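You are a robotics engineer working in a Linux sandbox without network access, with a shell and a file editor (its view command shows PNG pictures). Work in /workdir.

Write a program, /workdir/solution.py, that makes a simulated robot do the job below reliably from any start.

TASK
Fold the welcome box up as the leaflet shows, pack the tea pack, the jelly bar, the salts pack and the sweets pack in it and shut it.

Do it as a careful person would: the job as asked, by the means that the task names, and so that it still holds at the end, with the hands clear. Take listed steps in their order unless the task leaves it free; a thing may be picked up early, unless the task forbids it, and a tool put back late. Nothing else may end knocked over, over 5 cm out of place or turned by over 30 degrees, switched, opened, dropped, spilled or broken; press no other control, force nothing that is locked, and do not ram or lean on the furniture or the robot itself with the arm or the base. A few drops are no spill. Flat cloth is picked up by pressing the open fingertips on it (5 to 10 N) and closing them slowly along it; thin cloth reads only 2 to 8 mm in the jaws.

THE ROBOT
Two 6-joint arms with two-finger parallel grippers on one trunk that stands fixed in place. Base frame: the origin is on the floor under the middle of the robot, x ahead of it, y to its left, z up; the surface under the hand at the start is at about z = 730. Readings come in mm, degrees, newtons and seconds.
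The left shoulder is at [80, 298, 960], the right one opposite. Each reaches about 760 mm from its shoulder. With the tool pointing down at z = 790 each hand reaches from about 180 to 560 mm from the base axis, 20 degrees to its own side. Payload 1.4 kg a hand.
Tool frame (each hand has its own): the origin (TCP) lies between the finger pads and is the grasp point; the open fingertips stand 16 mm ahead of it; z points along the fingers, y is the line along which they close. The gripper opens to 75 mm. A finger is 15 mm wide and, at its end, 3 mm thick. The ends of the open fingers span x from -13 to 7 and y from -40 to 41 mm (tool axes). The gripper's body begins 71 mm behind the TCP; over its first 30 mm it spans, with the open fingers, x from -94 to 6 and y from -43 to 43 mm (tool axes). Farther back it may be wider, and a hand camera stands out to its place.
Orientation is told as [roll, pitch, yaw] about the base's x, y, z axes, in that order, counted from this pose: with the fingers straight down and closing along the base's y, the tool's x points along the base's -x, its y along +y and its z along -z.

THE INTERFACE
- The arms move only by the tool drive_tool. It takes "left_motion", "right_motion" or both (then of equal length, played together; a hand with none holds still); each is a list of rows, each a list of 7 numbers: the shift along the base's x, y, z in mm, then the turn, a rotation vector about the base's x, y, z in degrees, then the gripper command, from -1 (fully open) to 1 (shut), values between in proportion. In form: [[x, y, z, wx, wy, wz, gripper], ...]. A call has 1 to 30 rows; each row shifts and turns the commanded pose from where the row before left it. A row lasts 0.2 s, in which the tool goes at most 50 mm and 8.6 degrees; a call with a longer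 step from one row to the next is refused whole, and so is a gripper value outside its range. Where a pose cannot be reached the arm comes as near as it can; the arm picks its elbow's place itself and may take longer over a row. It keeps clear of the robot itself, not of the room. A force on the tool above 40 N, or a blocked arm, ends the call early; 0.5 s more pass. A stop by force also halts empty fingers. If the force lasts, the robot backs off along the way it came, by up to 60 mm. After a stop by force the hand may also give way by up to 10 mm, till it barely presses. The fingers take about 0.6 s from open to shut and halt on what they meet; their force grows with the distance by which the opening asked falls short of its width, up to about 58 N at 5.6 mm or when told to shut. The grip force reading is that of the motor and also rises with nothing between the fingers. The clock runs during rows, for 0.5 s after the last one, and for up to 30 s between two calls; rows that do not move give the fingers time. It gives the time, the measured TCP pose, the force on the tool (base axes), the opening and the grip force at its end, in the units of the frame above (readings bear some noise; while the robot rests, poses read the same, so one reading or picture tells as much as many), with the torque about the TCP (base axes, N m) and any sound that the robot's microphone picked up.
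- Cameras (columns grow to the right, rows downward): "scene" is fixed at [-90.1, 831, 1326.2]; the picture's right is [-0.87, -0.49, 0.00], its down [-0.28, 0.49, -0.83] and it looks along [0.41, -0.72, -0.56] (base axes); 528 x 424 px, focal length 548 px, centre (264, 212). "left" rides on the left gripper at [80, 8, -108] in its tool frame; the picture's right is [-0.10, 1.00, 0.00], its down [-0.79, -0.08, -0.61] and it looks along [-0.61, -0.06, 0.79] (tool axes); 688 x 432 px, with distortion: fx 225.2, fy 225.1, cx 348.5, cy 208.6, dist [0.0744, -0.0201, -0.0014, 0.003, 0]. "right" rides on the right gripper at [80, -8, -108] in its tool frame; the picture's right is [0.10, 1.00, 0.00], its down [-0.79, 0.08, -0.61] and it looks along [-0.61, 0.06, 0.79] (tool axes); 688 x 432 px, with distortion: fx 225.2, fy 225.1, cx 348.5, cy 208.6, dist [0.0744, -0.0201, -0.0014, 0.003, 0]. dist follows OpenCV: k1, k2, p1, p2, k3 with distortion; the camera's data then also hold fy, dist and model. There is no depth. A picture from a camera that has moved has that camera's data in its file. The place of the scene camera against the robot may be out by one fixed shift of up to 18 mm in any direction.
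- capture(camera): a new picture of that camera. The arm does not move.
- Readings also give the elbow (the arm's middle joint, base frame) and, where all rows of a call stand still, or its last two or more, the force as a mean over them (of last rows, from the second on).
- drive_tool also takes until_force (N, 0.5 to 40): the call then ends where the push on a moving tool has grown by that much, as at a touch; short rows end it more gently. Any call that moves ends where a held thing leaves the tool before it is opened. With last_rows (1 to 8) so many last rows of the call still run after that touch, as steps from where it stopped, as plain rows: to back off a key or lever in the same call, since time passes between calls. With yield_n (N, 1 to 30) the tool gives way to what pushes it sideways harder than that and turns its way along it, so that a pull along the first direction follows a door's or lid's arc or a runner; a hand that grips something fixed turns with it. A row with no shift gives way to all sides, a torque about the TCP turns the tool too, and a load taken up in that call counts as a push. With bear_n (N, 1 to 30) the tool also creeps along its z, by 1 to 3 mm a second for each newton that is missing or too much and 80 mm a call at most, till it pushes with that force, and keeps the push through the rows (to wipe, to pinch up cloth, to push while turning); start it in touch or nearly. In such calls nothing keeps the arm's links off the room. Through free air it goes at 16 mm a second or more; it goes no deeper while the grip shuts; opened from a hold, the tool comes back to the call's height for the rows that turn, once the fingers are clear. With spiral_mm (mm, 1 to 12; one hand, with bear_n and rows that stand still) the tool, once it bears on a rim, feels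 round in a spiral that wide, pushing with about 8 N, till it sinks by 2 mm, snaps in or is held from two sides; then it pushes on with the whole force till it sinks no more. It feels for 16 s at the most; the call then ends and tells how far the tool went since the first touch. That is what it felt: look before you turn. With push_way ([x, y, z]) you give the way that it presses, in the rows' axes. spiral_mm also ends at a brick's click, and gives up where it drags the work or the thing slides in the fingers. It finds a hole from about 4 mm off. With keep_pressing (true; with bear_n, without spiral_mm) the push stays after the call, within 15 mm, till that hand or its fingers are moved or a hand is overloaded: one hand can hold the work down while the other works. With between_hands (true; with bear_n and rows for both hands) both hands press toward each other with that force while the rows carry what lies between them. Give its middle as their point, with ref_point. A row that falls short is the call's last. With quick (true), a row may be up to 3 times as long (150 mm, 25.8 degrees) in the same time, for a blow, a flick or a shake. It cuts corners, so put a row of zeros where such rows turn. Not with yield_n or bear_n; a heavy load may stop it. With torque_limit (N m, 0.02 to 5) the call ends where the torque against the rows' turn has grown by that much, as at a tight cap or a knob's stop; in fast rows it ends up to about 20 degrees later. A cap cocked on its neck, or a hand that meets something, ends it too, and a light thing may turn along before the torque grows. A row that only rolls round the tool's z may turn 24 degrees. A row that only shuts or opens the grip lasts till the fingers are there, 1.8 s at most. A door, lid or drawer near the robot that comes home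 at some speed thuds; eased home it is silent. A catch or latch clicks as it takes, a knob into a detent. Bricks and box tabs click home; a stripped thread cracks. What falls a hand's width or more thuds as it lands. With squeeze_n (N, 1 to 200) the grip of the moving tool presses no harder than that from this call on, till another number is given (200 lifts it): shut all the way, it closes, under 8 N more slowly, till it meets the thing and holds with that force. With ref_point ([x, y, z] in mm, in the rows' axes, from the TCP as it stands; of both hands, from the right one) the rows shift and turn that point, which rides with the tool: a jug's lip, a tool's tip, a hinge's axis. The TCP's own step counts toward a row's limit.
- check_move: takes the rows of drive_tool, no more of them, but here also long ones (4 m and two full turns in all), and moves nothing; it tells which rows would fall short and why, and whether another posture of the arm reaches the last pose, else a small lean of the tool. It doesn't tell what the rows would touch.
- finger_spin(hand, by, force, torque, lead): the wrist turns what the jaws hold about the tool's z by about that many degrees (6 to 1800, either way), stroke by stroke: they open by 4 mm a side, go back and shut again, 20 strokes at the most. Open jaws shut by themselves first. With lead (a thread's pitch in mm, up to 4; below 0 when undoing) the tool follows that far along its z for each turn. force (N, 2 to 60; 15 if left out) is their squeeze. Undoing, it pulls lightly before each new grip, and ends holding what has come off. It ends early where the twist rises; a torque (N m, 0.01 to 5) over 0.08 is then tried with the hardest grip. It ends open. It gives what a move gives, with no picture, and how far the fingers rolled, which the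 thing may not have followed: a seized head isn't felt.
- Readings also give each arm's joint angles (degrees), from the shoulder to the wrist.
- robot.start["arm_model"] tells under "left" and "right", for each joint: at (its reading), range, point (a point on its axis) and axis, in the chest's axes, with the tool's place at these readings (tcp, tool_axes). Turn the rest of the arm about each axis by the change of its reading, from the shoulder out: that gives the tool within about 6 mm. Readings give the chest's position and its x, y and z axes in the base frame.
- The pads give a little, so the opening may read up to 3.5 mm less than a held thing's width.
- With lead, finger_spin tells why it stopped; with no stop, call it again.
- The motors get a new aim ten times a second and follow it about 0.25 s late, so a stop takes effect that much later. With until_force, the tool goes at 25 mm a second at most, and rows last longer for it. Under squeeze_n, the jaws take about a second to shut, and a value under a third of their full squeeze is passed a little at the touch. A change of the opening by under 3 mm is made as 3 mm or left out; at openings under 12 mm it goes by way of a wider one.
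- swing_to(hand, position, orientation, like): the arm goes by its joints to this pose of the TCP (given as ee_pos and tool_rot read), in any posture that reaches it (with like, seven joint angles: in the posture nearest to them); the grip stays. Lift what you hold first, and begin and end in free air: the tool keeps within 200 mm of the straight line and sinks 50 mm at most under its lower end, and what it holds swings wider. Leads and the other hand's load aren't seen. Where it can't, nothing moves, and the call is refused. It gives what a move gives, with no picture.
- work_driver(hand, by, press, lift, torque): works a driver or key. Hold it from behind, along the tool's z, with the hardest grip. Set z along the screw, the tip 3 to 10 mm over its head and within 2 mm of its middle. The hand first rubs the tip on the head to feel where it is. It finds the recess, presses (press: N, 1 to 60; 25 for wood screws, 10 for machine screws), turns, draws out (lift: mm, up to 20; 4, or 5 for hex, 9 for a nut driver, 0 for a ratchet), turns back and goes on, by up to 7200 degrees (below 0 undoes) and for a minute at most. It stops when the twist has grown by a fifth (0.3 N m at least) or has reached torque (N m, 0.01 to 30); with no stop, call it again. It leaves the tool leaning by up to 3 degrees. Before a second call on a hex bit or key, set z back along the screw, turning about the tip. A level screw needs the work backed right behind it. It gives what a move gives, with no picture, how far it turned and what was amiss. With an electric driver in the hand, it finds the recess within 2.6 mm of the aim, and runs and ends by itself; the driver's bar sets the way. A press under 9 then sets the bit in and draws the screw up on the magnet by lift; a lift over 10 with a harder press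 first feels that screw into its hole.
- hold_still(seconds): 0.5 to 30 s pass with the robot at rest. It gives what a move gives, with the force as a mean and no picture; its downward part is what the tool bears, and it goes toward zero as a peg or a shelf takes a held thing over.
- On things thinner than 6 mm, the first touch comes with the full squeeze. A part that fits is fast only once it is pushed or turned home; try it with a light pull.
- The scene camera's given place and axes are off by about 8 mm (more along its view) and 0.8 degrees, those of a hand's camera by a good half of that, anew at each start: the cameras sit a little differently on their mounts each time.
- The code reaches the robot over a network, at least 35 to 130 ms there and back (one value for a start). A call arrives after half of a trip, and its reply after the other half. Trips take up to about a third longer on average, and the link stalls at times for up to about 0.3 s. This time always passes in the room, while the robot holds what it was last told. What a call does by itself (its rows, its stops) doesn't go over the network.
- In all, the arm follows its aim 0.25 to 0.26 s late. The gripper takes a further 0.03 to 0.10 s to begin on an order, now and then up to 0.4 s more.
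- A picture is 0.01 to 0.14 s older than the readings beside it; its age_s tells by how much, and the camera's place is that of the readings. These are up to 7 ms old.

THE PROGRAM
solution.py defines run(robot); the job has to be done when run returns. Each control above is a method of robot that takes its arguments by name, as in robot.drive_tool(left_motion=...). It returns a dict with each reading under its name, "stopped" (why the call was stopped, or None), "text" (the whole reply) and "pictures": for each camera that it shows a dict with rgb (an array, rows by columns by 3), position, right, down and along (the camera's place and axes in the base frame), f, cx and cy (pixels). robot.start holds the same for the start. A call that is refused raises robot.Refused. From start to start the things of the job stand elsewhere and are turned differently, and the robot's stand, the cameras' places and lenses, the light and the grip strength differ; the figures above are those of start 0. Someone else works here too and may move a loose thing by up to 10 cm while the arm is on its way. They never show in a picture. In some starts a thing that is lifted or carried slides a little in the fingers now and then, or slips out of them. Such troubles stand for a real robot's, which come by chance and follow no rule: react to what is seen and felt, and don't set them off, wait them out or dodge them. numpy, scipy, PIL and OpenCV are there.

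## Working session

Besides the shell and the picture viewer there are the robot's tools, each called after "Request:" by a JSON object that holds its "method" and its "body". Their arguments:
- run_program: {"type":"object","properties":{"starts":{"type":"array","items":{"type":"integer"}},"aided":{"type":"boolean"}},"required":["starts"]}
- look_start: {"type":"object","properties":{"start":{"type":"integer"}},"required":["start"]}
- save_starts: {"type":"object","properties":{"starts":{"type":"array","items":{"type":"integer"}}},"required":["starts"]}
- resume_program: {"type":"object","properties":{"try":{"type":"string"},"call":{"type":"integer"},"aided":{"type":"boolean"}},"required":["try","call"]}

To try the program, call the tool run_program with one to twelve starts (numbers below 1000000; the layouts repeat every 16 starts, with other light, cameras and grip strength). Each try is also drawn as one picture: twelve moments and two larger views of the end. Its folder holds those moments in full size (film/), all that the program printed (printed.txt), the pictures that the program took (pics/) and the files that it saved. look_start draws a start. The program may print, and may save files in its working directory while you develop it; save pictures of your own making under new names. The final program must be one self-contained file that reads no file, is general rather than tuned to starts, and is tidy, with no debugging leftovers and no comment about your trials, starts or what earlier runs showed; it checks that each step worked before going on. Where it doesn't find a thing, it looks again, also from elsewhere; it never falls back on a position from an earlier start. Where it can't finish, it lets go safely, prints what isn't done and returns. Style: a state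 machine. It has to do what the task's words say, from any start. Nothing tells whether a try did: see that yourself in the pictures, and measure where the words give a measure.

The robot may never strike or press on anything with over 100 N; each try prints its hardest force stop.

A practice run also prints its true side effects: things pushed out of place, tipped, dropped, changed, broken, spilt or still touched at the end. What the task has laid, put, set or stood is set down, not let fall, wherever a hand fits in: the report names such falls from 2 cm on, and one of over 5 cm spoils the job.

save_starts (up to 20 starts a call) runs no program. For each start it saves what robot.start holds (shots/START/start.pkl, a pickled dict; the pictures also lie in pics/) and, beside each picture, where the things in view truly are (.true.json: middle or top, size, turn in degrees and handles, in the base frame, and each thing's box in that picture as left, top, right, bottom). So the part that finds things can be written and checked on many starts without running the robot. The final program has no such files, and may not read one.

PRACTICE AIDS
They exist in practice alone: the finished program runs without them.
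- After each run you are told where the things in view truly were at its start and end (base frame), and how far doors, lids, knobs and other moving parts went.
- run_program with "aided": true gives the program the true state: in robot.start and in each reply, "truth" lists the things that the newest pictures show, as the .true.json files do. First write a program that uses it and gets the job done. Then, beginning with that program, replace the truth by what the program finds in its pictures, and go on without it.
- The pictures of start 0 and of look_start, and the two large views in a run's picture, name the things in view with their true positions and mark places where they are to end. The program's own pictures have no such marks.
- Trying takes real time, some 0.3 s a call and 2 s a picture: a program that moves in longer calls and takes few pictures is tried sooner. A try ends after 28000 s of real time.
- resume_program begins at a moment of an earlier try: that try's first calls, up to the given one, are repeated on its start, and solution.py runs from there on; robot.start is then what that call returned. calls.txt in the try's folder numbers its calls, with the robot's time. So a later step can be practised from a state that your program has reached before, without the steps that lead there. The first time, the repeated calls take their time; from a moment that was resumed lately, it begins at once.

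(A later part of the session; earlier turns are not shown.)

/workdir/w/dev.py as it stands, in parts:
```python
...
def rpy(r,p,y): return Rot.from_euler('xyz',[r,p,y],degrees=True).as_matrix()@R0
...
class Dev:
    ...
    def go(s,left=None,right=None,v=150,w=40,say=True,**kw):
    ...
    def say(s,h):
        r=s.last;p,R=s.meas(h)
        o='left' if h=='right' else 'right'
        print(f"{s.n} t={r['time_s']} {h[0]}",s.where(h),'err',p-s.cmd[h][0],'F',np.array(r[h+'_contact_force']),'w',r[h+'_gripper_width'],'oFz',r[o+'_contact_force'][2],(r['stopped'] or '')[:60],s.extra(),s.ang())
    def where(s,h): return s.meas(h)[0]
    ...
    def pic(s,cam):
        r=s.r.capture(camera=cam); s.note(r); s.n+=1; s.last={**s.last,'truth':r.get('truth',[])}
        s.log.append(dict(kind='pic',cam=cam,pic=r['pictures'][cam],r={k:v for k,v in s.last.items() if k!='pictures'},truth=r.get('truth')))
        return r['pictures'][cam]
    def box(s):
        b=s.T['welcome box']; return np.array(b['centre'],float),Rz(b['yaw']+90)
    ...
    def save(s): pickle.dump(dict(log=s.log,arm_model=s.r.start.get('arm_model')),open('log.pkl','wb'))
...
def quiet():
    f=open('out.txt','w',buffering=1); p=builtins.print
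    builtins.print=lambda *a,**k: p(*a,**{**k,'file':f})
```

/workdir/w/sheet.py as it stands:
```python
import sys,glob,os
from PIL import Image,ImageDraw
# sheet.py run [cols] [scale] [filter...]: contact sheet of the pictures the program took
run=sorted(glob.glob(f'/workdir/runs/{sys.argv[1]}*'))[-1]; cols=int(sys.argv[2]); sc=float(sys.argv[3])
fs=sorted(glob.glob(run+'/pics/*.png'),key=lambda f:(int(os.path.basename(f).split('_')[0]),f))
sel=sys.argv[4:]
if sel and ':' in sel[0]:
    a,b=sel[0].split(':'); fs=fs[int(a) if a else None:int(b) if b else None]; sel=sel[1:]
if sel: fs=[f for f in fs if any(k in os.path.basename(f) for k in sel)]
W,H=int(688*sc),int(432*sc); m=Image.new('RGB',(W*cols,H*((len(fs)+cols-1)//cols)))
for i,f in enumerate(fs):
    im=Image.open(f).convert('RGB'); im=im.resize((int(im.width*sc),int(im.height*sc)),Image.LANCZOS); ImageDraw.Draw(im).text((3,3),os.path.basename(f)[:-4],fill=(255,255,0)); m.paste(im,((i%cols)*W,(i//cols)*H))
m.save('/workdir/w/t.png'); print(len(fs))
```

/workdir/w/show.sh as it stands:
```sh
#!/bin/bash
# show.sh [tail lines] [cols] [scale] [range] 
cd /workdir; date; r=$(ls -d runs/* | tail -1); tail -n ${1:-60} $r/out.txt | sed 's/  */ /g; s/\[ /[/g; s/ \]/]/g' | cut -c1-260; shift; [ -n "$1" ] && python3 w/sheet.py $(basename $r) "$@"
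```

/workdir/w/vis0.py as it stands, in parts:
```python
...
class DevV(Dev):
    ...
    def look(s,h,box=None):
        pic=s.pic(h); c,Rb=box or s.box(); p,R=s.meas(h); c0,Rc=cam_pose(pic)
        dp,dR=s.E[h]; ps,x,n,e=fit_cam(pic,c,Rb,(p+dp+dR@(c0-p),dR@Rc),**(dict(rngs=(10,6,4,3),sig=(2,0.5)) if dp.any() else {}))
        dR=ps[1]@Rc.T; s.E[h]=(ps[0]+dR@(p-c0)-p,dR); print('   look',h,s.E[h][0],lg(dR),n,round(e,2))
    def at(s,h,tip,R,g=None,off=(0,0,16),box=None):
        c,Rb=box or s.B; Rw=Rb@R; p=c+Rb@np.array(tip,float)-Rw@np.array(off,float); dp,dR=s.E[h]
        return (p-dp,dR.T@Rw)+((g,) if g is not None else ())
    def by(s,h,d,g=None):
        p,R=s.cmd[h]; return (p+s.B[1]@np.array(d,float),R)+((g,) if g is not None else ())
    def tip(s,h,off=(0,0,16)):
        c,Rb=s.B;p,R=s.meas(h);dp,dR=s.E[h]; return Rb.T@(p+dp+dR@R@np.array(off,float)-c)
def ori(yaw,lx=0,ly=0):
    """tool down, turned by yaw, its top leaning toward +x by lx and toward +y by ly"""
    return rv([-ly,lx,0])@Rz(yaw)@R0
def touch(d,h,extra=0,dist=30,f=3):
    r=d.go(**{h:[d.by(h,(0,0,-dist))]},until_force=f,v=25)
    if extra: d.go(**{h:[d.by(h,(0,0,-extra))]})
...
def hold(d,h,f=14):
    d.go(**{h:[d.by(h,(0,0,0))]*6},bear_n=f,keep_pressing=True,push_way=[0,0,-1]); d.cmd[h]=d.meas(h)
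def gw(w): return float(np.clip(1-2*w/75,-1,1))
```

```bash
/workdir/w/show.sh 60 4 0.6 -12:
```

```text
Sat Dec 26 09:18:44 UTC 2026
1 t=3.0 l [-67.9 405.4 214.] err [0.2 1.4 1.] F [0.5 0.4 -0.3] w 74.9 oFz 0.5 B[361, -5, 731]-91/0 
1 t=3.0 r [-84. -35.2 131.9] err [-0.1 -0.3 1.9] F [-0.1 0.8 0.5] w 74.9 oFz -0.3 B[361, -5, 731]-91/0 
 look right [-4.9 5.3 -3.8] [-0.1 -2.1 -1.3] 205 0.24
3 t=4.5 r [-84.6 -33.6 52.1] err [-0.7 1.4 2.1] F [-0.5 0.1 0.3] w 74.9 oFz -1.4 B[361, -5, 731]-91/0 
 look right [-5.4 3. -3.9] [-0.2 -2.3 -0.9] 116 0.21
5 t=5.7 r [-84.8 -34.3 16.8] err [-1. 0.7 1.8] F [0.6 0.4 0.3] w 74.9 oFz 0.6 B[361, -5, 731]-91/0 
6 t=7.5 r [-84.6 -35.2 -1.5] err [0. 0. 0.] F [0.3 0.6 0.7] w 74.9 oFz 0.0 stopped in row 6 (right hand): the force on the tool changed B[361, -5, 731]-91/0 
7 t=8.3 r [-84.7 -34.7 -2.7] err [-0.1 0.5 14.8] F [-2.7 -1.3 10.] w 74.9 oFz 0.2 B[361, -5, 731]-91/0 
9 t=9.9 r [-84.1 -34.7 -2.6] err [0.5 0.5 14.9] F [-1.8 -0.6 8.7] w 67.0 oFz -0.1 B[361, -5, 731]-91/0 LOW=1
11 t=11.5 r [-84.6 -34.6 -2.2] err [0. 0.6 15.3] F [-0.8 0.2 8.5] w 61.9 oFz -1.0 B[361, -6, 731]-91/0 RFE=1 LFE=1
13 t=12.9 r [-85. -34.6 -1.1] err [-2.7 0.4 19.] F [-1.5 0.2 13.3] w 59.0 oFz 0.2 B[362, -6, 731]-91/0 RFE=1 LFE=1
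15 t=14.3 r [-84.5 -34.9 0.9] err [-3.4 0.3 23.5] F [-2.1 -1. 17.8] w 59.0 oFz -0.2 B[362, -6, 731]-91/0 FW=-1 RFE=1 LFE=1
17 t=15.7 r [-86.1 -34.7 2.8] err [-6.6 0.7 27.6] F [-4.7 0.1 21.3] w 56.2 oFz -0.4 B[362, -6, 731]-91/0 FW=-1 RFE=1 LFE=1
19 t=17.1 r [-87.2 -34.5 3.9] err [-10.2 1.1 30.5] F [-6.9 -0.4 25.5] w 52.1 oFz -0.5 B[363, -6, 731]-91/0 FW=-1 RFE=1 LFE=1
21 t=18.6 r [-87.8 -34.3 4.5] err [-14.7 1.4 31.7] F [-12. -0.7 27.9] w 45.1 oFz -0.6 B[366, -5, 731]-91/0 FW=-1 RFE=1 LFE=1
23 t=20.1 r [-82.3 -33.4 2.9] err [-13.8 2.1 28.] F [-10.7 0.7 23.2] w 35.0 oFz -0.1 B[377, -6, 731]-92/0 FW=-1 RFE=1 LFE=1
25 t=21.1 r [-81.5 -36.5 3.1] err [0. 0. 0.] F [-0.2 0.3 -0.5] w 20.2 oFz 0.2 stopped in row 2 (right hand): the force on the tool passed ['stops so far: 1, the hardest at 40 N'] B[394, -6, 731]-92/0 RFE=1
27 t=22.7 r [-63.6 -30.6 12.4] err [16.8 5.4 8.7] F [2.9 -0.3 4.1] w 74.6 oFz 0.4 ['stops so far: 1, the hardest at 40 N'] B[394, -6, 731]-92/0 RFE=1
28 t=23.9 r [-79.1 -34.6 78.2] err [2.2 1.8 -5.1] F [0. 0. -0.4] w 74.9 oFz 0.4 ['stops so far: 1, the hardest at 40 N'] B[394, -6, 731]-92/0 RFE=1
12
```

View /workdir/w/t.png

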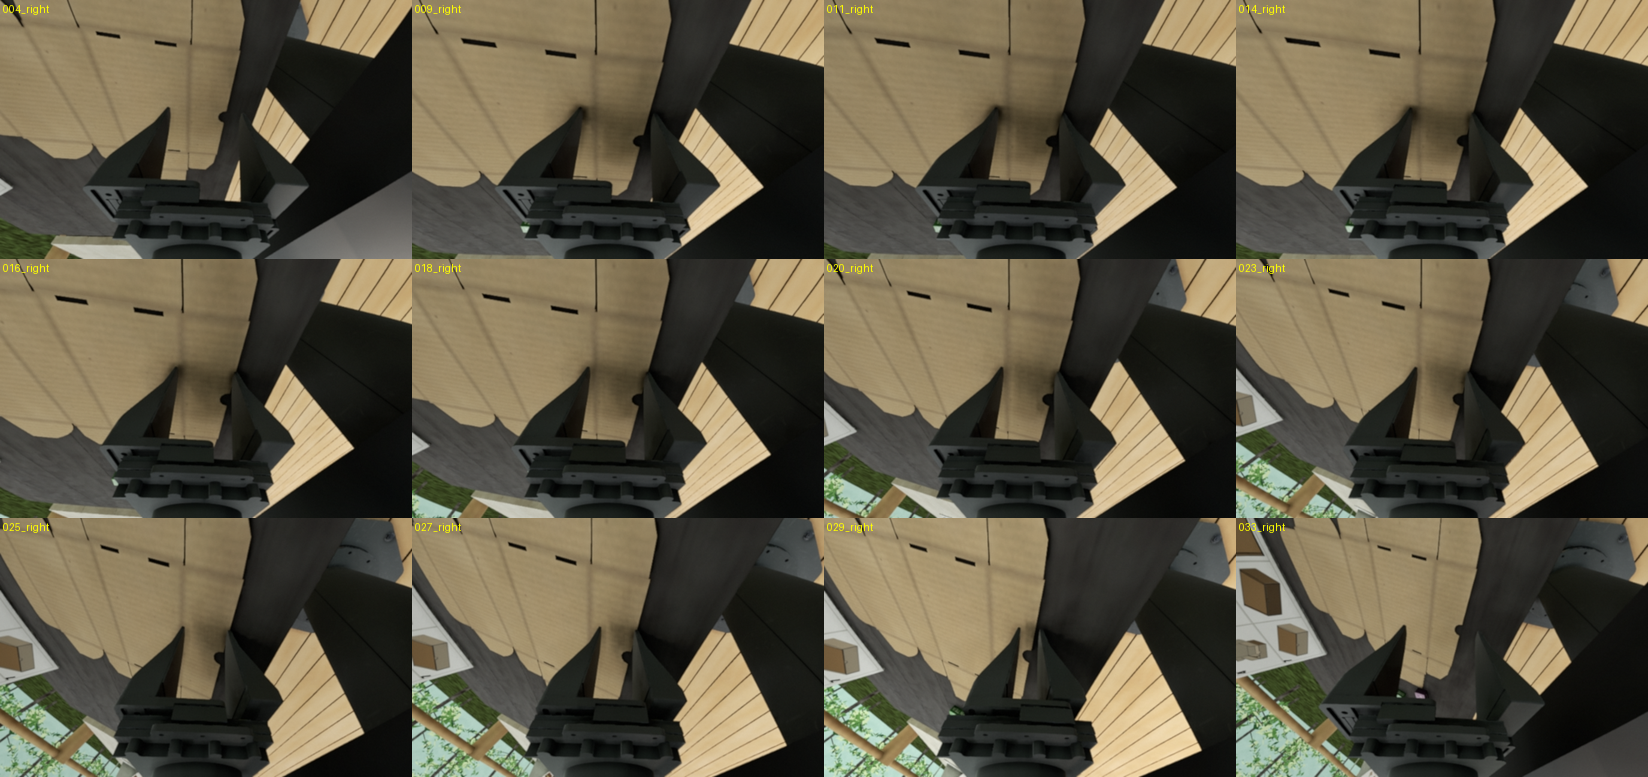

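```bash
cd /workdir; cat > solution.py <<'E'
import sys; sys.path.insert(0,'/workdir/w')
from vis0 import *
def run(robot):
    quiet(); d=DevV(robot); d.B=d.box(); h='right'; Y=-35
    d.go(left=[([300,400,960],rpy(0,0,0))],right=[d.at(h,(-84,Y,130),ori(90),-1)],v=200)
    d.look(h)
    d.go(right=[d.at(h,(-84,Y,50),ori(90),-1)]); d.B=d.box(); d.look(h)
    d.go(right=[d.at(h,(-82,Y,15),ori(90),-1)])
    touch(d,h); z=d.tip(h)[2]
    d.go(right=[d.by(h,(0,0,-16))])
    d.go(right=[d.by(h,(0,0,0),gw(66))]*3)
    d.go(right=[d.by(h,(0,0,0),gw(62))]*3); d.pic(h)
    for a,w in ((5,59),(10,59),(15,56),(20,56),(30,56)):
        d.go(right=[d.at(h,(-52,Y,z-16),ori(90,a),gw(w),(0,-w/2,16))]*2); d.pic(h)
    d.go(right=[d.by(h,(0,0,0),-1)]*3); d.pic(h)
    d.go(right=[d.at(h,(-50,Y,z-10),ori(90,0),-1,(0,-37.5,16))]); d.pic(h)
    for w in (50,30,15,5):
        d.go(right=[d.at(h,(-52,Y,z-6),ori(90,0),gw(w),(0,-w/2,16))]*3); d.pic(h)
        d.go(right=[d.at(h,(-52,Y,z-6),ori(90,0),gw(w+25),(0,-w/2-12.5,16))]*3)
    d.go(right=[d.by(h,(0,0,80))]); d.pic(h)
    d.save()
E
```

```text
(no output)
```

Request:
{"method": "run_program", "body": {"starts": [13], "aided": true}}

```text
start 13: the program ran to its end; ended at 34 s after 38 calls; force stops 0; side effects: none; picture: runs/010_start13/film.png
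truly, at the start (base frame, mm): welcome box middle [361.0, -5.0, 731.0], turned -91.0 degrees; tea pack middle [442.0, 287.0, 738.0], turned -10.0 degrees; welcome box inside top [365.0, -6.0, 732.0], turned -91.0 degrees; jelly bar middle [342.0, 247.0, 738.0], turned -78.0 degrees; salts pack middle [350.0, -344.0, 738.0], turned 119.0 degrees; sweets pack middle [513.0, -325.0, 738.0], turned 50.0 degrees; welcome box right wall top middle [358.0, -158.0, 731.0], turned to 0.0 degrees (shut 90.0, open 0.0); welcome box right outer wall middle [359.0, -127.0, 731.0], turned to -0.0 degrees (shut 90.0, open 0.0); welcome box right inner wall middle [358.0, -189.0, 731.0], turned to 0.0 degrees (shut 90.0, open 0.0); welcome box right back ear middle [442.0, -122.0, 731.0], turned to 0.0 degrees (shut 90.0, open 0.0); welcome box right front ear middle [276.0, -120.0, 731.0], turned to -0.0 degrees (shut 90.0, open 0.0); welcome box left front ear middle [280.0, 111.0, 731.0], turned to -0.0 degrees (shut 90.0, open 0.0); welcome box left outer wall middle [363.0, 116.0, 731.0], turned to -0.0 degrees (shut 90.0, open 0.0); welcome box left wall top middle [363.0, 147.0, 731.0], turned to 0.0 degrees (shut 90.0, open 0.0); welcome box left inner wall middle [364.0, 178.0, 731.0], turned to 0.0 degrees (shut 90.0, open 0.0); welcome box back wall middle [445.0, -7.0, 731.0], turned to -0.0 degrees (shut 90.0, open 0.0)
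truly, at the end (base frame, mm): welcome box middle [408.0, -9.0, 731.0], turned -91.0 degrees; tea pack middle [442.0, 287.0, 738.0], turned -10.0 degrees; welcome box inside top [412.0, -9.0, 732.0], turned -91.0 degrees; jelly bar middle [342.0, 247.0, 738.0], turned -78.0 degrees; salts pack middle [350.0, -344.0, 738.0], turned 119.0 degrees; sweets pack middle [513.0, -325.0, 738.0], turned 50.0 degrees; welcome box front wall middle [324.0, -8.0, 731.0], turned to 0.0 degrees (shut 90.0, open 0.0); welcome box right front ear middle [324.0, -123.0, 731.0], turned to 1.0 degrees (shut 90.0, open 0.0); welcome box right outer wall middle [406.0, -131.0, 731.0], turned to 0.0 degrees (shut 90.0, open 0.0); welcome box left front ear middle [327.0, 108.0, 731.0], turned to 1.0 degrees (shut 90.0, open 0.0); welcome box right wall top middle [406.0, -162.0, 731.0], turned to 0.0 degrees (shut 90.0, open 0.0); welcome box right inner wall middle [405.0, -192.0, 731.0], turned to 0.0 degrees (shut 90.0, open 0.0); welcome box left outer wall middle [410.0, 113.0, 731.0], turned to 0.0 degrees (shut 90.0, open 0.0); welcome box back wall middle [493.0, -10.0, 731.0], turned to -0.0 degrees (shut 90.0, open 0.0); welcome box right back ear middle [489.0, -126.0, 731.0], turned to 0.0 degrees (shut 90.0, open 0.0); welcome box left wall top middle [411.0, 144.0, 731.0], turned to 0.0 degrees (shut 90.0, open 0.0)
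truly, parts that move: welcome box right wall top turns from 90 (shut) to 0 (open) degrees: 0 at the start, 0 to 0 on the way, 0 at the end; welcome box right outer wall turns from 90 (shut) to 0 (open) degrees: -0 at the start, -0 to 0.4 on the way, 0 at the end; welcome box right inner wall turns from 90 (shut) to 0 (open) degrees: 0 at the start, 0 to 0 on the way, 0 at the end; welcome box right back ear turns from 90 (shut) to 0 (open) degrees: 0 at the start, 0 to 0 on the way, 0 at the end; welcome box right front ear turns from 90 (shut) to 0 (open) degrees: -0 at the start, -0 to 1 on the way, 1 at the end; welcome box left front ear turns from 90 (shut) to 0 (open) degrees: -0 at the start, -0 to 1.1 on the way, 1 at the end; welcome box left outer wall turns from 90 (shut) to 0 (open) degrees: -0 at the start, -0 to 0.2 on the way, 0 at the end; welcome box left wall top turns from 90 (shut) to 0 (open) degrees: 0 at the start, 0 to 0 on the way, 0 at the end
```

```bash
/workdir/w/show.sh 22 4 0.6 -12:
```

```text
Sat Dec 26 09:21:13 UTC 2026
 look right [-5.8 3.3 -3.8] [-0.2 -2.3 -0.9] 111 0.18
5 t=5.7 r [-83. -33.8 17.] err [-1.1 1.2 2.] F [0.5 0.2 0.5] w 74.9 oFz 0.6 B[361, -5, 731]-91/0 
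6 t=7.5 r [-82.5 -35.2 -1.2] err [0. 0. 0.] F [0.2 -0.3 1.1] w 74.9 oFz -0.2 stopped in row 6 (right hand): the force on the tool changed B[361, -5, 731]-91/0 
7 t=8.3 r [-82.9 -34.5 -2.5] err [-0.4 0.8 14.7] F [-2.4 -0.6 10.2] w 74.9 oFz 0.7 B[361, -5, 731]-91/0 
8 t=9.7 r [-81.5 -34. -2.4] err [0.9 1.2 14.8] F [-3. 0.2 9.2] w 66.5 oFz 0.4 B[364, -5, 731]-91/0 
9 t=11.2 r [-81.7 -33.8 -2.4] err [0.8 1.4 14.8] F [-1.2 -0.9 9.3] w 63.4 oFz 0.6 B[365, -5, 731]-91/0 
11 t=12.4 r [-81.3 -33.8 0.9] err [0.1 1.3 15.5] F [-1.4 0.2 8.1] w 59.0 oFz 0.8 B[366, -5, 731]-91/0 
13 t=13.6 r [-81.2 -33.6 4.2] err [-0.1 1.5 16.2] F [-0.9 -0.4 8.1] w 59.0 oFz -0.8 B[366, -5, 731]-91/0 
15 t=14.8 r [-79.9 -33.5 7.3] err [-0.8 1.5 17.2] F [-1.4 0.2 7.6] w 55.7 oFz -1.3 B[366, -5, 731]-91/0 
17 t=16.0 r [-79.3 -33.4 10.4] err [-1. 1.6 18.] F [-0.9 0. 6.6] w 55.7 oFz 0.8 B[366, -5, 731]-91/0 
19 t=17.6 r [-77.1 -34. 16.9] err [-0.7 1. 19.9] F [0.3 0.2 6.3] w 55.7 oFz -0.2 B[366, -5, 731]-91/0 
21 t=19.7 r [-83.1 -34.4 24.] err [-6.3 0.7 26.8] F [-0.7 -0.2 1.5] w 74.9 oFz -0.4 B[366, -5, 731]-91/0 
23 t=21.3 r [-87.8 -35. -1.1] err [-0.2 0.1 10.1] F [-1. -0.1 7.5] w 74.9 oFz 0.1 B[366, -5, 731]-91/0 
25 t=22.6 r [-78.7 -35.1 -1.5] err [-1.6 0.1 5.7] F [-0.8 0.5 2.9] w 49.7 oFz -0.2 B[366, -6, 731]-91/0 
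27 t=24.1 r [-84.6 -32.8 -1.6] err [4.9 2.1 5.6] F [0.3 0.6 3.3] w 74.6 oFz -0.8 B[370, -5, 731]-91/0 
28 t=25.3 r [-67.5 -34.2 -1.5] err [-0.5 0.8 5.7] F [-0.5 1.2 3.2] w 29.8 oFz 0.0 B[375, -6, 731]-91/0 
30 t=26.7 r [-72. -33.4 -2.1] err [7.2 1.5 5.1] F [1.6 0.3 3.8] w 54.7 oFz 0.6 B[384, -6, 731]-90/0 
31 t=28.0 r [-62.4 -35.6 -1.6] err [-2.8 -0.5 5.6] F [-1.7 0. 3.9] w 14.6 oFz 0.2 B[393, -8, 731]-91/0 RFE=1 LFE=1
33 t=29.4 r [-68.3 -34.4 -1.9] err [3.6 0.5 5.3] F [-0.8 -0.2 4.6] w 39.6 oFz -0.5 B[401, -9, 731]-91/0 RFE=1 LFE=1
34 t=30.7 r [-58.9 -35.5 -1.7] err [-4.3 -0.3 5.5] F [-1.6 0.1 2.6] w 5.0 oFz 0.1 B[402, -9, 731]-91/0 RFE=1 LFE=1
36 t=32.0 r [-63.7 -33.8 -1.4] err [3.3 1.2 5.8] F [-0.2 0.5 4.] w 30.0 oFz -0.2 B[408, -9, 731]-91/0 RFE=1 LFE=1
37 t=33.3 r [-66.7 -36.9 70.3] err [0.3 -1.8 -2.5] F [0.7 0.6 -1.1] w 30.0 oFz -0.4 B[408, -9, 731]-91/0 RFE=1 LFE=1
12
```

View /workdir/w/t.png

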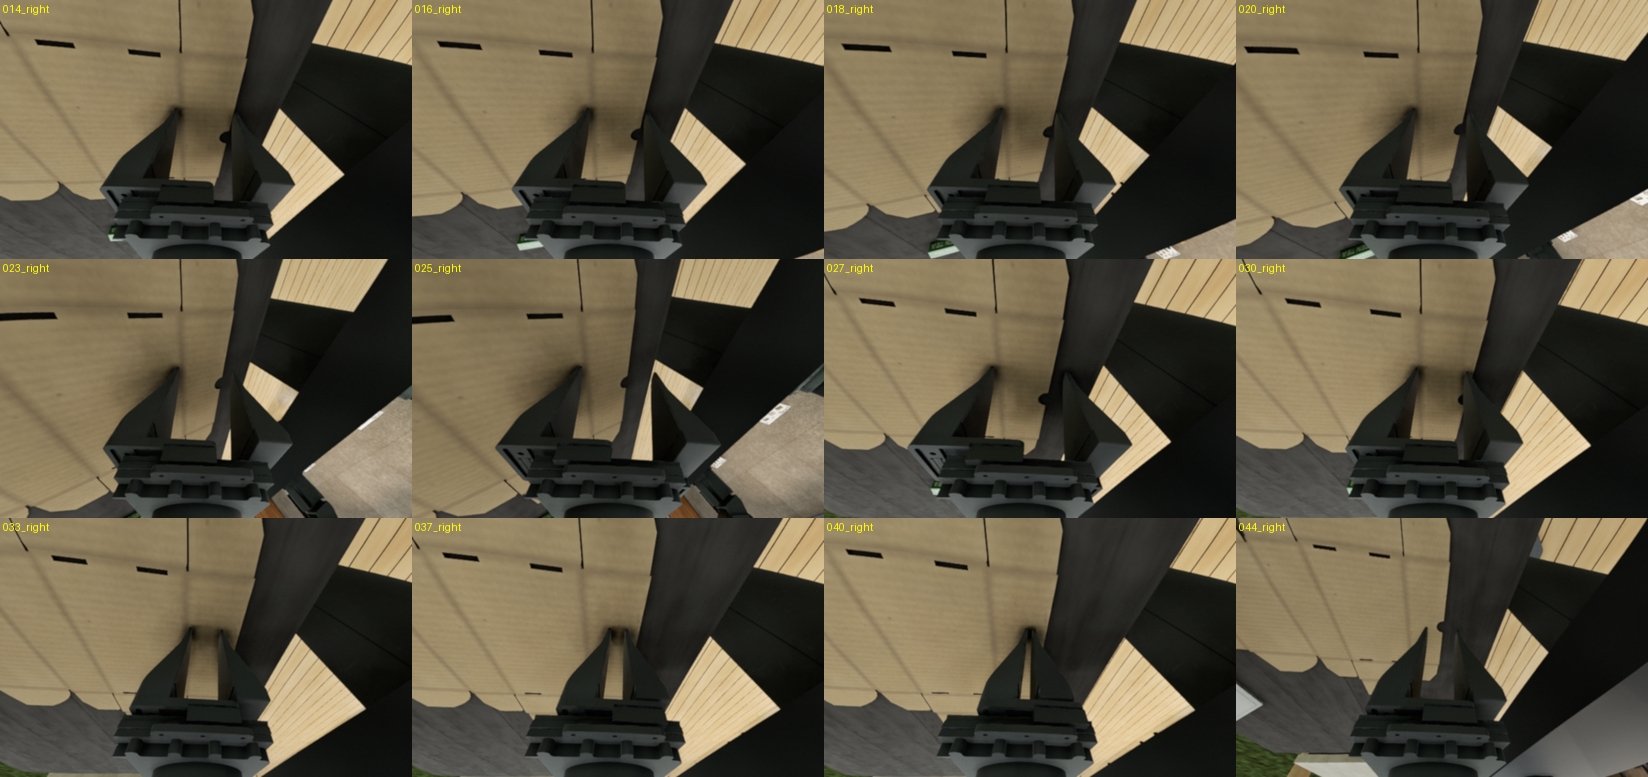

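```bash
cd /workdir; sed -i "s/'w',r\[h+'_gripper_width'\],'oFz'/'w',r[h+'_gripper_width'],r[h+'_grasp_force'],'oFz'/" w/dev.py; cat > solution.py <<'E'
import sys; sys.path.insert(0,'/workdir/w')
from vis0 import *
def run(robot):
    quiet(); d=DevV(robot); d.B=d.box(); h='right'; Y=-35
    RL=ori(0,0,6); oL=(-3,37.5,16); d.off['left']=oL
    d.go(left=[d.at('left',(0,222,130),RL,-1,oL)],right=[d.at(h,(-84,Y,130),ori(90),-1)],v=200)
    d.look(h); d.look('left')
    d.go(right=[d.at(h,(-84,Y,50),ori(90),-1)]); d.B=d.box(); d.look(h)
    d.go(right=[d.at(h,(-84,Y,15),ori(90),-1)])
    touch(d,h); z=d.tip(h)[2]
    d.go(right=[d.by(h,(0,0,-28))])
    d.go(right=[d.by(h,(0,0,0),1)]*8,squeeze_n=6); d.pic(h)
    for a in (3,6,10,15,25):
        w=d.last[h+'_gripper_width']
        d.go(right=[d.at(h,(-52,Y,z-28),ori(90,a),1,(0,-w/2,16))]*2)
    d.pic(h)
    d.go(right=[d.by(h,(0,0,28),-1)]*3); d.pic(h)
    d.go(right=[d.by(h,(0,0,50))]); d.B=d.box()
    d.go(right=[d.at(h,(0,-30,60),ori(60,0,-15),1)],left=[d.at('left',(0,222,40),RL,-1,oL)]); d.look(h); d.look('left')
    d.go(right=[d.at(h,(0,-30,15),ori(60,0,-15),1)],left=[d.at('left',(0,220,15),RL,-1,oL)],squeeze_n=200)
    touch(d,h); hold(d,h,20); h='left'
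    touch(d,h,3)
    for i in range(4): d.go(left=[d.by(h,(0,-10,0))],v=60)
    d.pic(h)
    for i in range(8): d.go(left=[d.by(h,(0,-2,5))],v=60)
    d.pic(h)
    d.save()
E
```

```text
(no output)
```

Request:
{"method": "run_program", "body": {"starts": [8], "aided": true}}

```text
start 8: the program ran to its end; ended at 41 s after 41 calls; force stops 0; side effects: welcome box is still touched; picture: runs/011_start8/film.png
truly, at the start (base frame, mm): welcome box middle [455.0, 49.0, 731.0], turned -90.0 degrees; tea pack middle [584.0, 331.0, 738.0], turned -26.0 degrees; welcome box inside top [459.0, 49.0, 732.0], turned -90.0 degrees; jelly bar middle [452.0, 388.0, 738.0], turned 179.0 degrees; salts pack middle [392.0, -210.0, 738.0], turned -132.0 degrees; sweets pack middle [604.0, -169.0, 738.0], turned -18.0 degrees; welcome box right front ear middle [372.0, -66.0, 731.0], turned to -0.0 degrees (shut 90.0, open 0.0); welcome box front wall middle [371.0, 50.0, 731.0], turned to 0.0 degrees (shut 90.0, open 0.0); welcome box right outer wall middle [455.0, -73.0, 731.0], turned to 0.0 degrees (shut 90.0, open 0.0); welcome box right wall top middle [455.0, -103.0, 731.0], turned to 0.0 degrees (shut 90.0, open 0.0); welcome box left front ear middle [372.0, 165.0, 731.0], turned to -0.0 degrees (shut 90.0, open 0.0); welcome box right inner wall middle [455.0, -134.0, 731.0], turned to 0.0 degrees (shut 90.0, open 0.0); welcome box left wall top middle [455.0, 202.0, 731.0], turned to 0.0 degrees (shut 90.0, open 0.0); welcome box left outer wall middle [455.0, 171.0, 731.0], turned to -0.0 degrees (shut 90.0, open 0.0); welcome box left inner wall middle [455.0, 232.0, 731.0], turned to 0.0 degrees (shut 90.0, open 0.0); welcome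 box right back ear middle [538.0, -66.0, 731.0], turned to 0.0 degrees (shut 90.0, open 0.0)
truly, at the end (base frame, mm): welcome box middle [476.0, 62.0, 731.0], turned -90.0 degrees; tea pack middle [584.0, 331.0, 738.0], turned -26.0 degrees; welcome box inside top [480.0, 62.0, 732.0], turned -90.0 degrees; jelly bar middle [452.0, 388.0, 738.0], turned 179.0 degrees; salts pack middle [392.0, -210.0, 738.0], turned -132.0 degrees; sweets pack middle [604.0, -169.0, 738.0], turned -18.0 degrees; welcome box left outer wall middle [477.0, 184.0, 731.0], turned to 0.0 degrees (shut 90.0, open 0.0); welcome box left wall top middle [477.0, 215.0, 731.0], turned to -0.0 degrees (shut 90.0, open 0.0); welcome box left inner wall middle [478.0, 245.0, 733.0], turned to 3.7 degrees (shut 90.0, open 0.0); welcome box front wall middle [392.0, 63.0, 731.0], turned to 0.5 degrees (shut 90.0, open 0.0); welcome box right outer wall middle [475.0, -60.0, 731.0], turned to 0.1 degrees (shut 90.0, open 0.0); welcome box left back ear middle [560.0, 177.0, 731.0], turned to 0.0 degrees (shut 90.0, open 0.0); welcome box left front ear middle [394.0, 178.0, 731.0], turned to 0.0 degrees (shut 90.0, open 0.0); welcome box back wall middle [561.0, 62.0, 731.0], turned to 0.0 degrees (shut 90.0, open 0.0); welcome box right front ear middle [392.0, -53.0, 731.0], turned to 0.0 degrees (shut 90.0, open 0.0); welcome box right wall top middle [475.0, -91.0, 731.0], turned to -0.0 degrees (shut 90.0, open 0.0)
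truly, parts that move: welcome box right front ear turns from 90 (shut) to 0 (open) degrees: -0 at the start, -0 to -0 on the way, 0 at the end; welcome box front wall turns from 90 (shut) to 0 (open) degrees: 0 at the start, 0 to 6.3 on the way, 0.5 at the end; welcome box right outer wall turns from 90 (shut) to 0 (open) degrees: 0 at the start, 0 to 0.1 on the way, 0.1 at the end; welcome box right wall top turns from 90 (shut) to 0 (open) degrees: 0 at the start, 0 to 0 on the way, -0 at the end; welcome box left front ear turns from 90 (shut) to 0 (open) degrees: -0 at the start, -0 to -0 on the way, 0 at the end; welcome box right inner wall turns from 90 (shut) to 0 (open) degrees: 0 at the start, 0 to 0 on the way, 0 at the end; welcome box left wall top turns from 90 (shut) to 0 (open) degrees: 0 at the start, 0 to 16 on the way, -0 at the end; welcome box left outer wall turns from 90 (shut) to 0 (open) degrees: -0 at the start, -0 to 1.9 on the way, 0 at the end
```

```bash
/workdir/w/show.sh 42 3 0.7 -7:
```

```text
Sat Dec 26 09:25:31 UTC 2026
1 t=3.0 l [-1.6 224.4 131.8] err [-1.5 2.2 1.6] F [-0.5 -0.2 -0.2] w 75.1 0.1 oFz 0.0 B[455, 49, 731]-90/0 
1 t=3.0 r [-84. -36.8 132.6] err [-0. -1.9 2.6] F [-0.8 -1.7 0.] w 75.1 0.0 oFz -0.2 B[455, 49, 731]-90/0 
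 look right [1.9 2. -6.1] [-4. -2.9 6.7] 201 0.27
 look left [-8.1 -3.8 7.8] [1.1 -0.1 1.6] 308 0.33
4 t=4.4 r [-83.6 -33.6 54.] err [0.4 1.3 4.] F [0.6 0.4 0.7] w 75.1 0.1 oFz 0.0 B[455, 49, 731]-90/0 
 look right [3.9 -1.7 -2.7] [-4.1 -2.6 7.5] 125 0.12
6 t=5.5 r [-84.1 -33.8 18.5] err [-0.1 1. 3.5] F [-0.5 0.2 1.] w 75.1 0.0 oFz 0.0 B[455, 49, 731]-90/0 
7 t=7.2 r [-82.2 -34.5 4.7] err [0. 0. 0.] F [1.2 1. 0.] w 75.1 0.0 oFz -0.4 stopped in row 6 (right hand): the force on the tool changed B[455, 49, 731]-90/0 
8 t=8.0 r [-82.4 -33.6 -0.1] err [-0.3 1. 23.2] F [-2.7 -2. 8.9] w 74.9 0.2 oFz 0.6 B[456, 50, 731]-90/0 
9 t=15.0 r [-80. -33.3 -0.3] err [1.9 1.4 23.] F [-1.4 -0.4 9.1] w 66.8 4.5 oFz 0.2 B[456, 50, 731]-90/0 
11 t=16.0 r [-80.1 -33.5 1.4] err [4.5 1.6 23.] F [-1.5 -1.1 8.1] w 66.6 4.4 oFz 0.0 B[456, 50, 731]-90/0 FW=2
12 t=17.0 r [-79.8 -33.5 3.7] err [4.7 1.6 23.6] F [-2.3 0.2 8.8] w 66.4 3.6 oFz 0.1 B[456, 50, 731]-90/0 FW=6
13 t=19.6 r [-73.9 -31. 4.5] err [10. 3.9 22.2] F [-0.4 -0.9 7.3] w 34.4 0.1 oFz 0.1 B[452, 51, 731]-90/0 
14 t=20.6 r [-66.2 -32.1 6.] err [2.2 2.8 24.9] F [-0.7 1.1 7.8] w 18.5 0.0 oFz 0.1 B[450, 52, 731]-90/0 
15 t=21.7 r [-51.3 -24.9 4.4] err [6.5 9.2 24.7] F [-5.2 -5.2 15.4] w 0.0 0.2 oFz -0.6 ['right hand out of reach, approached as far as the arm can: row 2 (row 2: joint 4 at its end (1 is at the shoulder); short by 6.0 mm and 5.0 degrees)'] B[453, 57, 731]-91/0
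17 t=23.0 r [-59.8 -19.8 17.2] err [-1.6 14.1 9.4] F [-2.2 -0.6 4.7] w 74.5 0.1 oFz -0.4 B[475, 63, 731]-91/0 
19 t=23.8 r [-66.3 -29.4 19.7] err [-7.7 5. -38.2] F [0.2 1.1 -0.7] w 74.9 0.0 oFz -0.1 ['right hand out of reach, approached as far as the arm can: row 1 (row 1: joint 4 at its end (1 is at the shoulder); short by 9.0 mm and 0.0 degrees)'] B[475, 62, 731]-91/
20 t=25.5 l [-0.5 222.1 42.1] err [-0.5 0. 1.9] F [-1.9 -0.3 1.] w 75.1 0.0 oFz 0.8 B[475, 62, 731]-91/0 
20 t=25.5 r [-10.6 -34. 20.1] err [-12. -3. -39.8] F [-0.8 -0.7 0.8] w 50.8 0.0 oFz 1.0 B[475, 62, 731]-91/0 
 look right [0.4 0.8 -5.4] [-5. -3. 6.1] 195 0.17
 look left [-5.1 -2.1 6.] [0.8 -0.2 0.9] 185 0.26
23 t=26.7 l [0.8 221.5 17.9] err [0.7 1.5 2.9] F [0.2 0. 0.2] w 75.1 0.0 oFz 5.2 B[476, 62, 731]-91/0 
23 t=26.7 r [-7.7 -29. 2.3] err [-9.2 1.8 -12.6] F [-3.7 -1.8 5.2] w 0.0 40.1 oFz 0.2 B[476, 62, 731]-91/0 
24 t=27.7 r [-9.1 -29. 5.] err [0. 0. 0.] F [0.8 1.3 -0.6] w 0.0 40.1 oFz 0.1 stopped in row 2 (right hand): the force on the tool changed B[476, 62, 731]-91/0 
25 t=29.4 r [-8.2 -28.4 1.5] err [0.9 0.5 -3.5] F [-4.1 -2.5 10.7] w 0.0 39.8 oFz 0.7 B[476, 62, 731]-91/0 
26 t=31.0 l [2.3 222.4 6.5] err [0. 0. 0.] F [-0.1 -0.3 0.] w 75.1 0.1 oFz 14.6 stopped in row 5 (left hand): the force on the tool changed B[476, 62, 731]-91/0 
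27 t=31.8 l [3.1 222.2 5.] err [0.7 -0.2 1.5] F [-2.3 -0.2 0.7] w 75.1 0.0 oFz 17.1 B[476, 62, 731]-91/0 
28 t=32.6 l [2.5 213.4 4.6] err [0.1 0.9 1.] F [-1.2 0.4 2.6] w 75.1 0.0 oFz 14.9 B[476, 62, 731]-91/0 
29 t=33.3 l [2. 206.7 4.8] err [-0.4 4.1 1.] F [-0.9 1.4 0.4] w 75.1 0.0 oFz 14.7 B[476, 62, 731]-91/0 
30 t=34.1 l [1.9 205.8 4.6] err [-0.1 12.8 0.] F [-0.5 2.3 0.4] w 75.1 0.0 oFz 15.3 B[476, 62, 731]-91/0 
31 t=34.9 l [1.8 204.7 4.4] err [-0. 21.1 -1.3] F [-0.6 4.2 0.6] w 75.1 0.3 oFz 15.2 B[476, 62, 731]-91/0 
33 t=35.7 l [2. 204.7 6.2] err [0.1 23. -4.7] F [0.5 4.6 0.5] w 75.1 0.2 oFz 14.0 B[476, 62, 731]-91/0 LOW=1
34 t=36.5 l [1.7 204.5 8.5] err [-0.1 24.7 -7.7] F [2.1 4.4 -1.2] w 75.1 0.2 oFz 15.4 B[476, 62, 731]-91/0 LOW=1
35 t=37.3 l [1.8 203.9 15.6] err [0. 26. -5.8] F [0. 5.3 0.1] w 75.1 0.5 oFz 15.1 B[476, 62, 731]-90/0 LIW=3 LWT=3 LOW=2
36 t=38.0 l [1.6 202.6 19.6] err [-0.2 26.7 -6.9] F [0.1 5.7 0.4] w 75.1 0.0 oFz 15.2 B[476, 62, 731]-90/0 LIW=7 LWT=7
37 t=38.8 l [2.1 200.3 27.2] err [0.3 26.4 -4.3] F [1.1 5.5 0.] w 75.1 0.3 oFz 14.5 B[476, 62, 731]-90/0 LIW=11 LWT=11
38 t=39.6 l [2. 197.8 32.6] err [0.2 25.8 -3.9] F [0.2 4.5 0.7] w 75.1 0.4 oFz 15.0 B[476, 62, 731]-90/0 LIW=14 LWT=14
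39 t=40.4 l [2.1 195.1 38.2] err [0.3 25.2 -3.3] F [0.7 3.5 0.3] w 75.1 0.1 oFz 14.1 B[476, 62, 731]-90/0 LIW=19 LWT=16
40 t=41.1 l [-0.9 169.9 41.4] err [-3.3 3.2 -2.8] F [-0.7 0.2 0.2] w 75.1 0.0 oFz 15.3 B[476, 62, 731]-90/0 LIW=4
7
```

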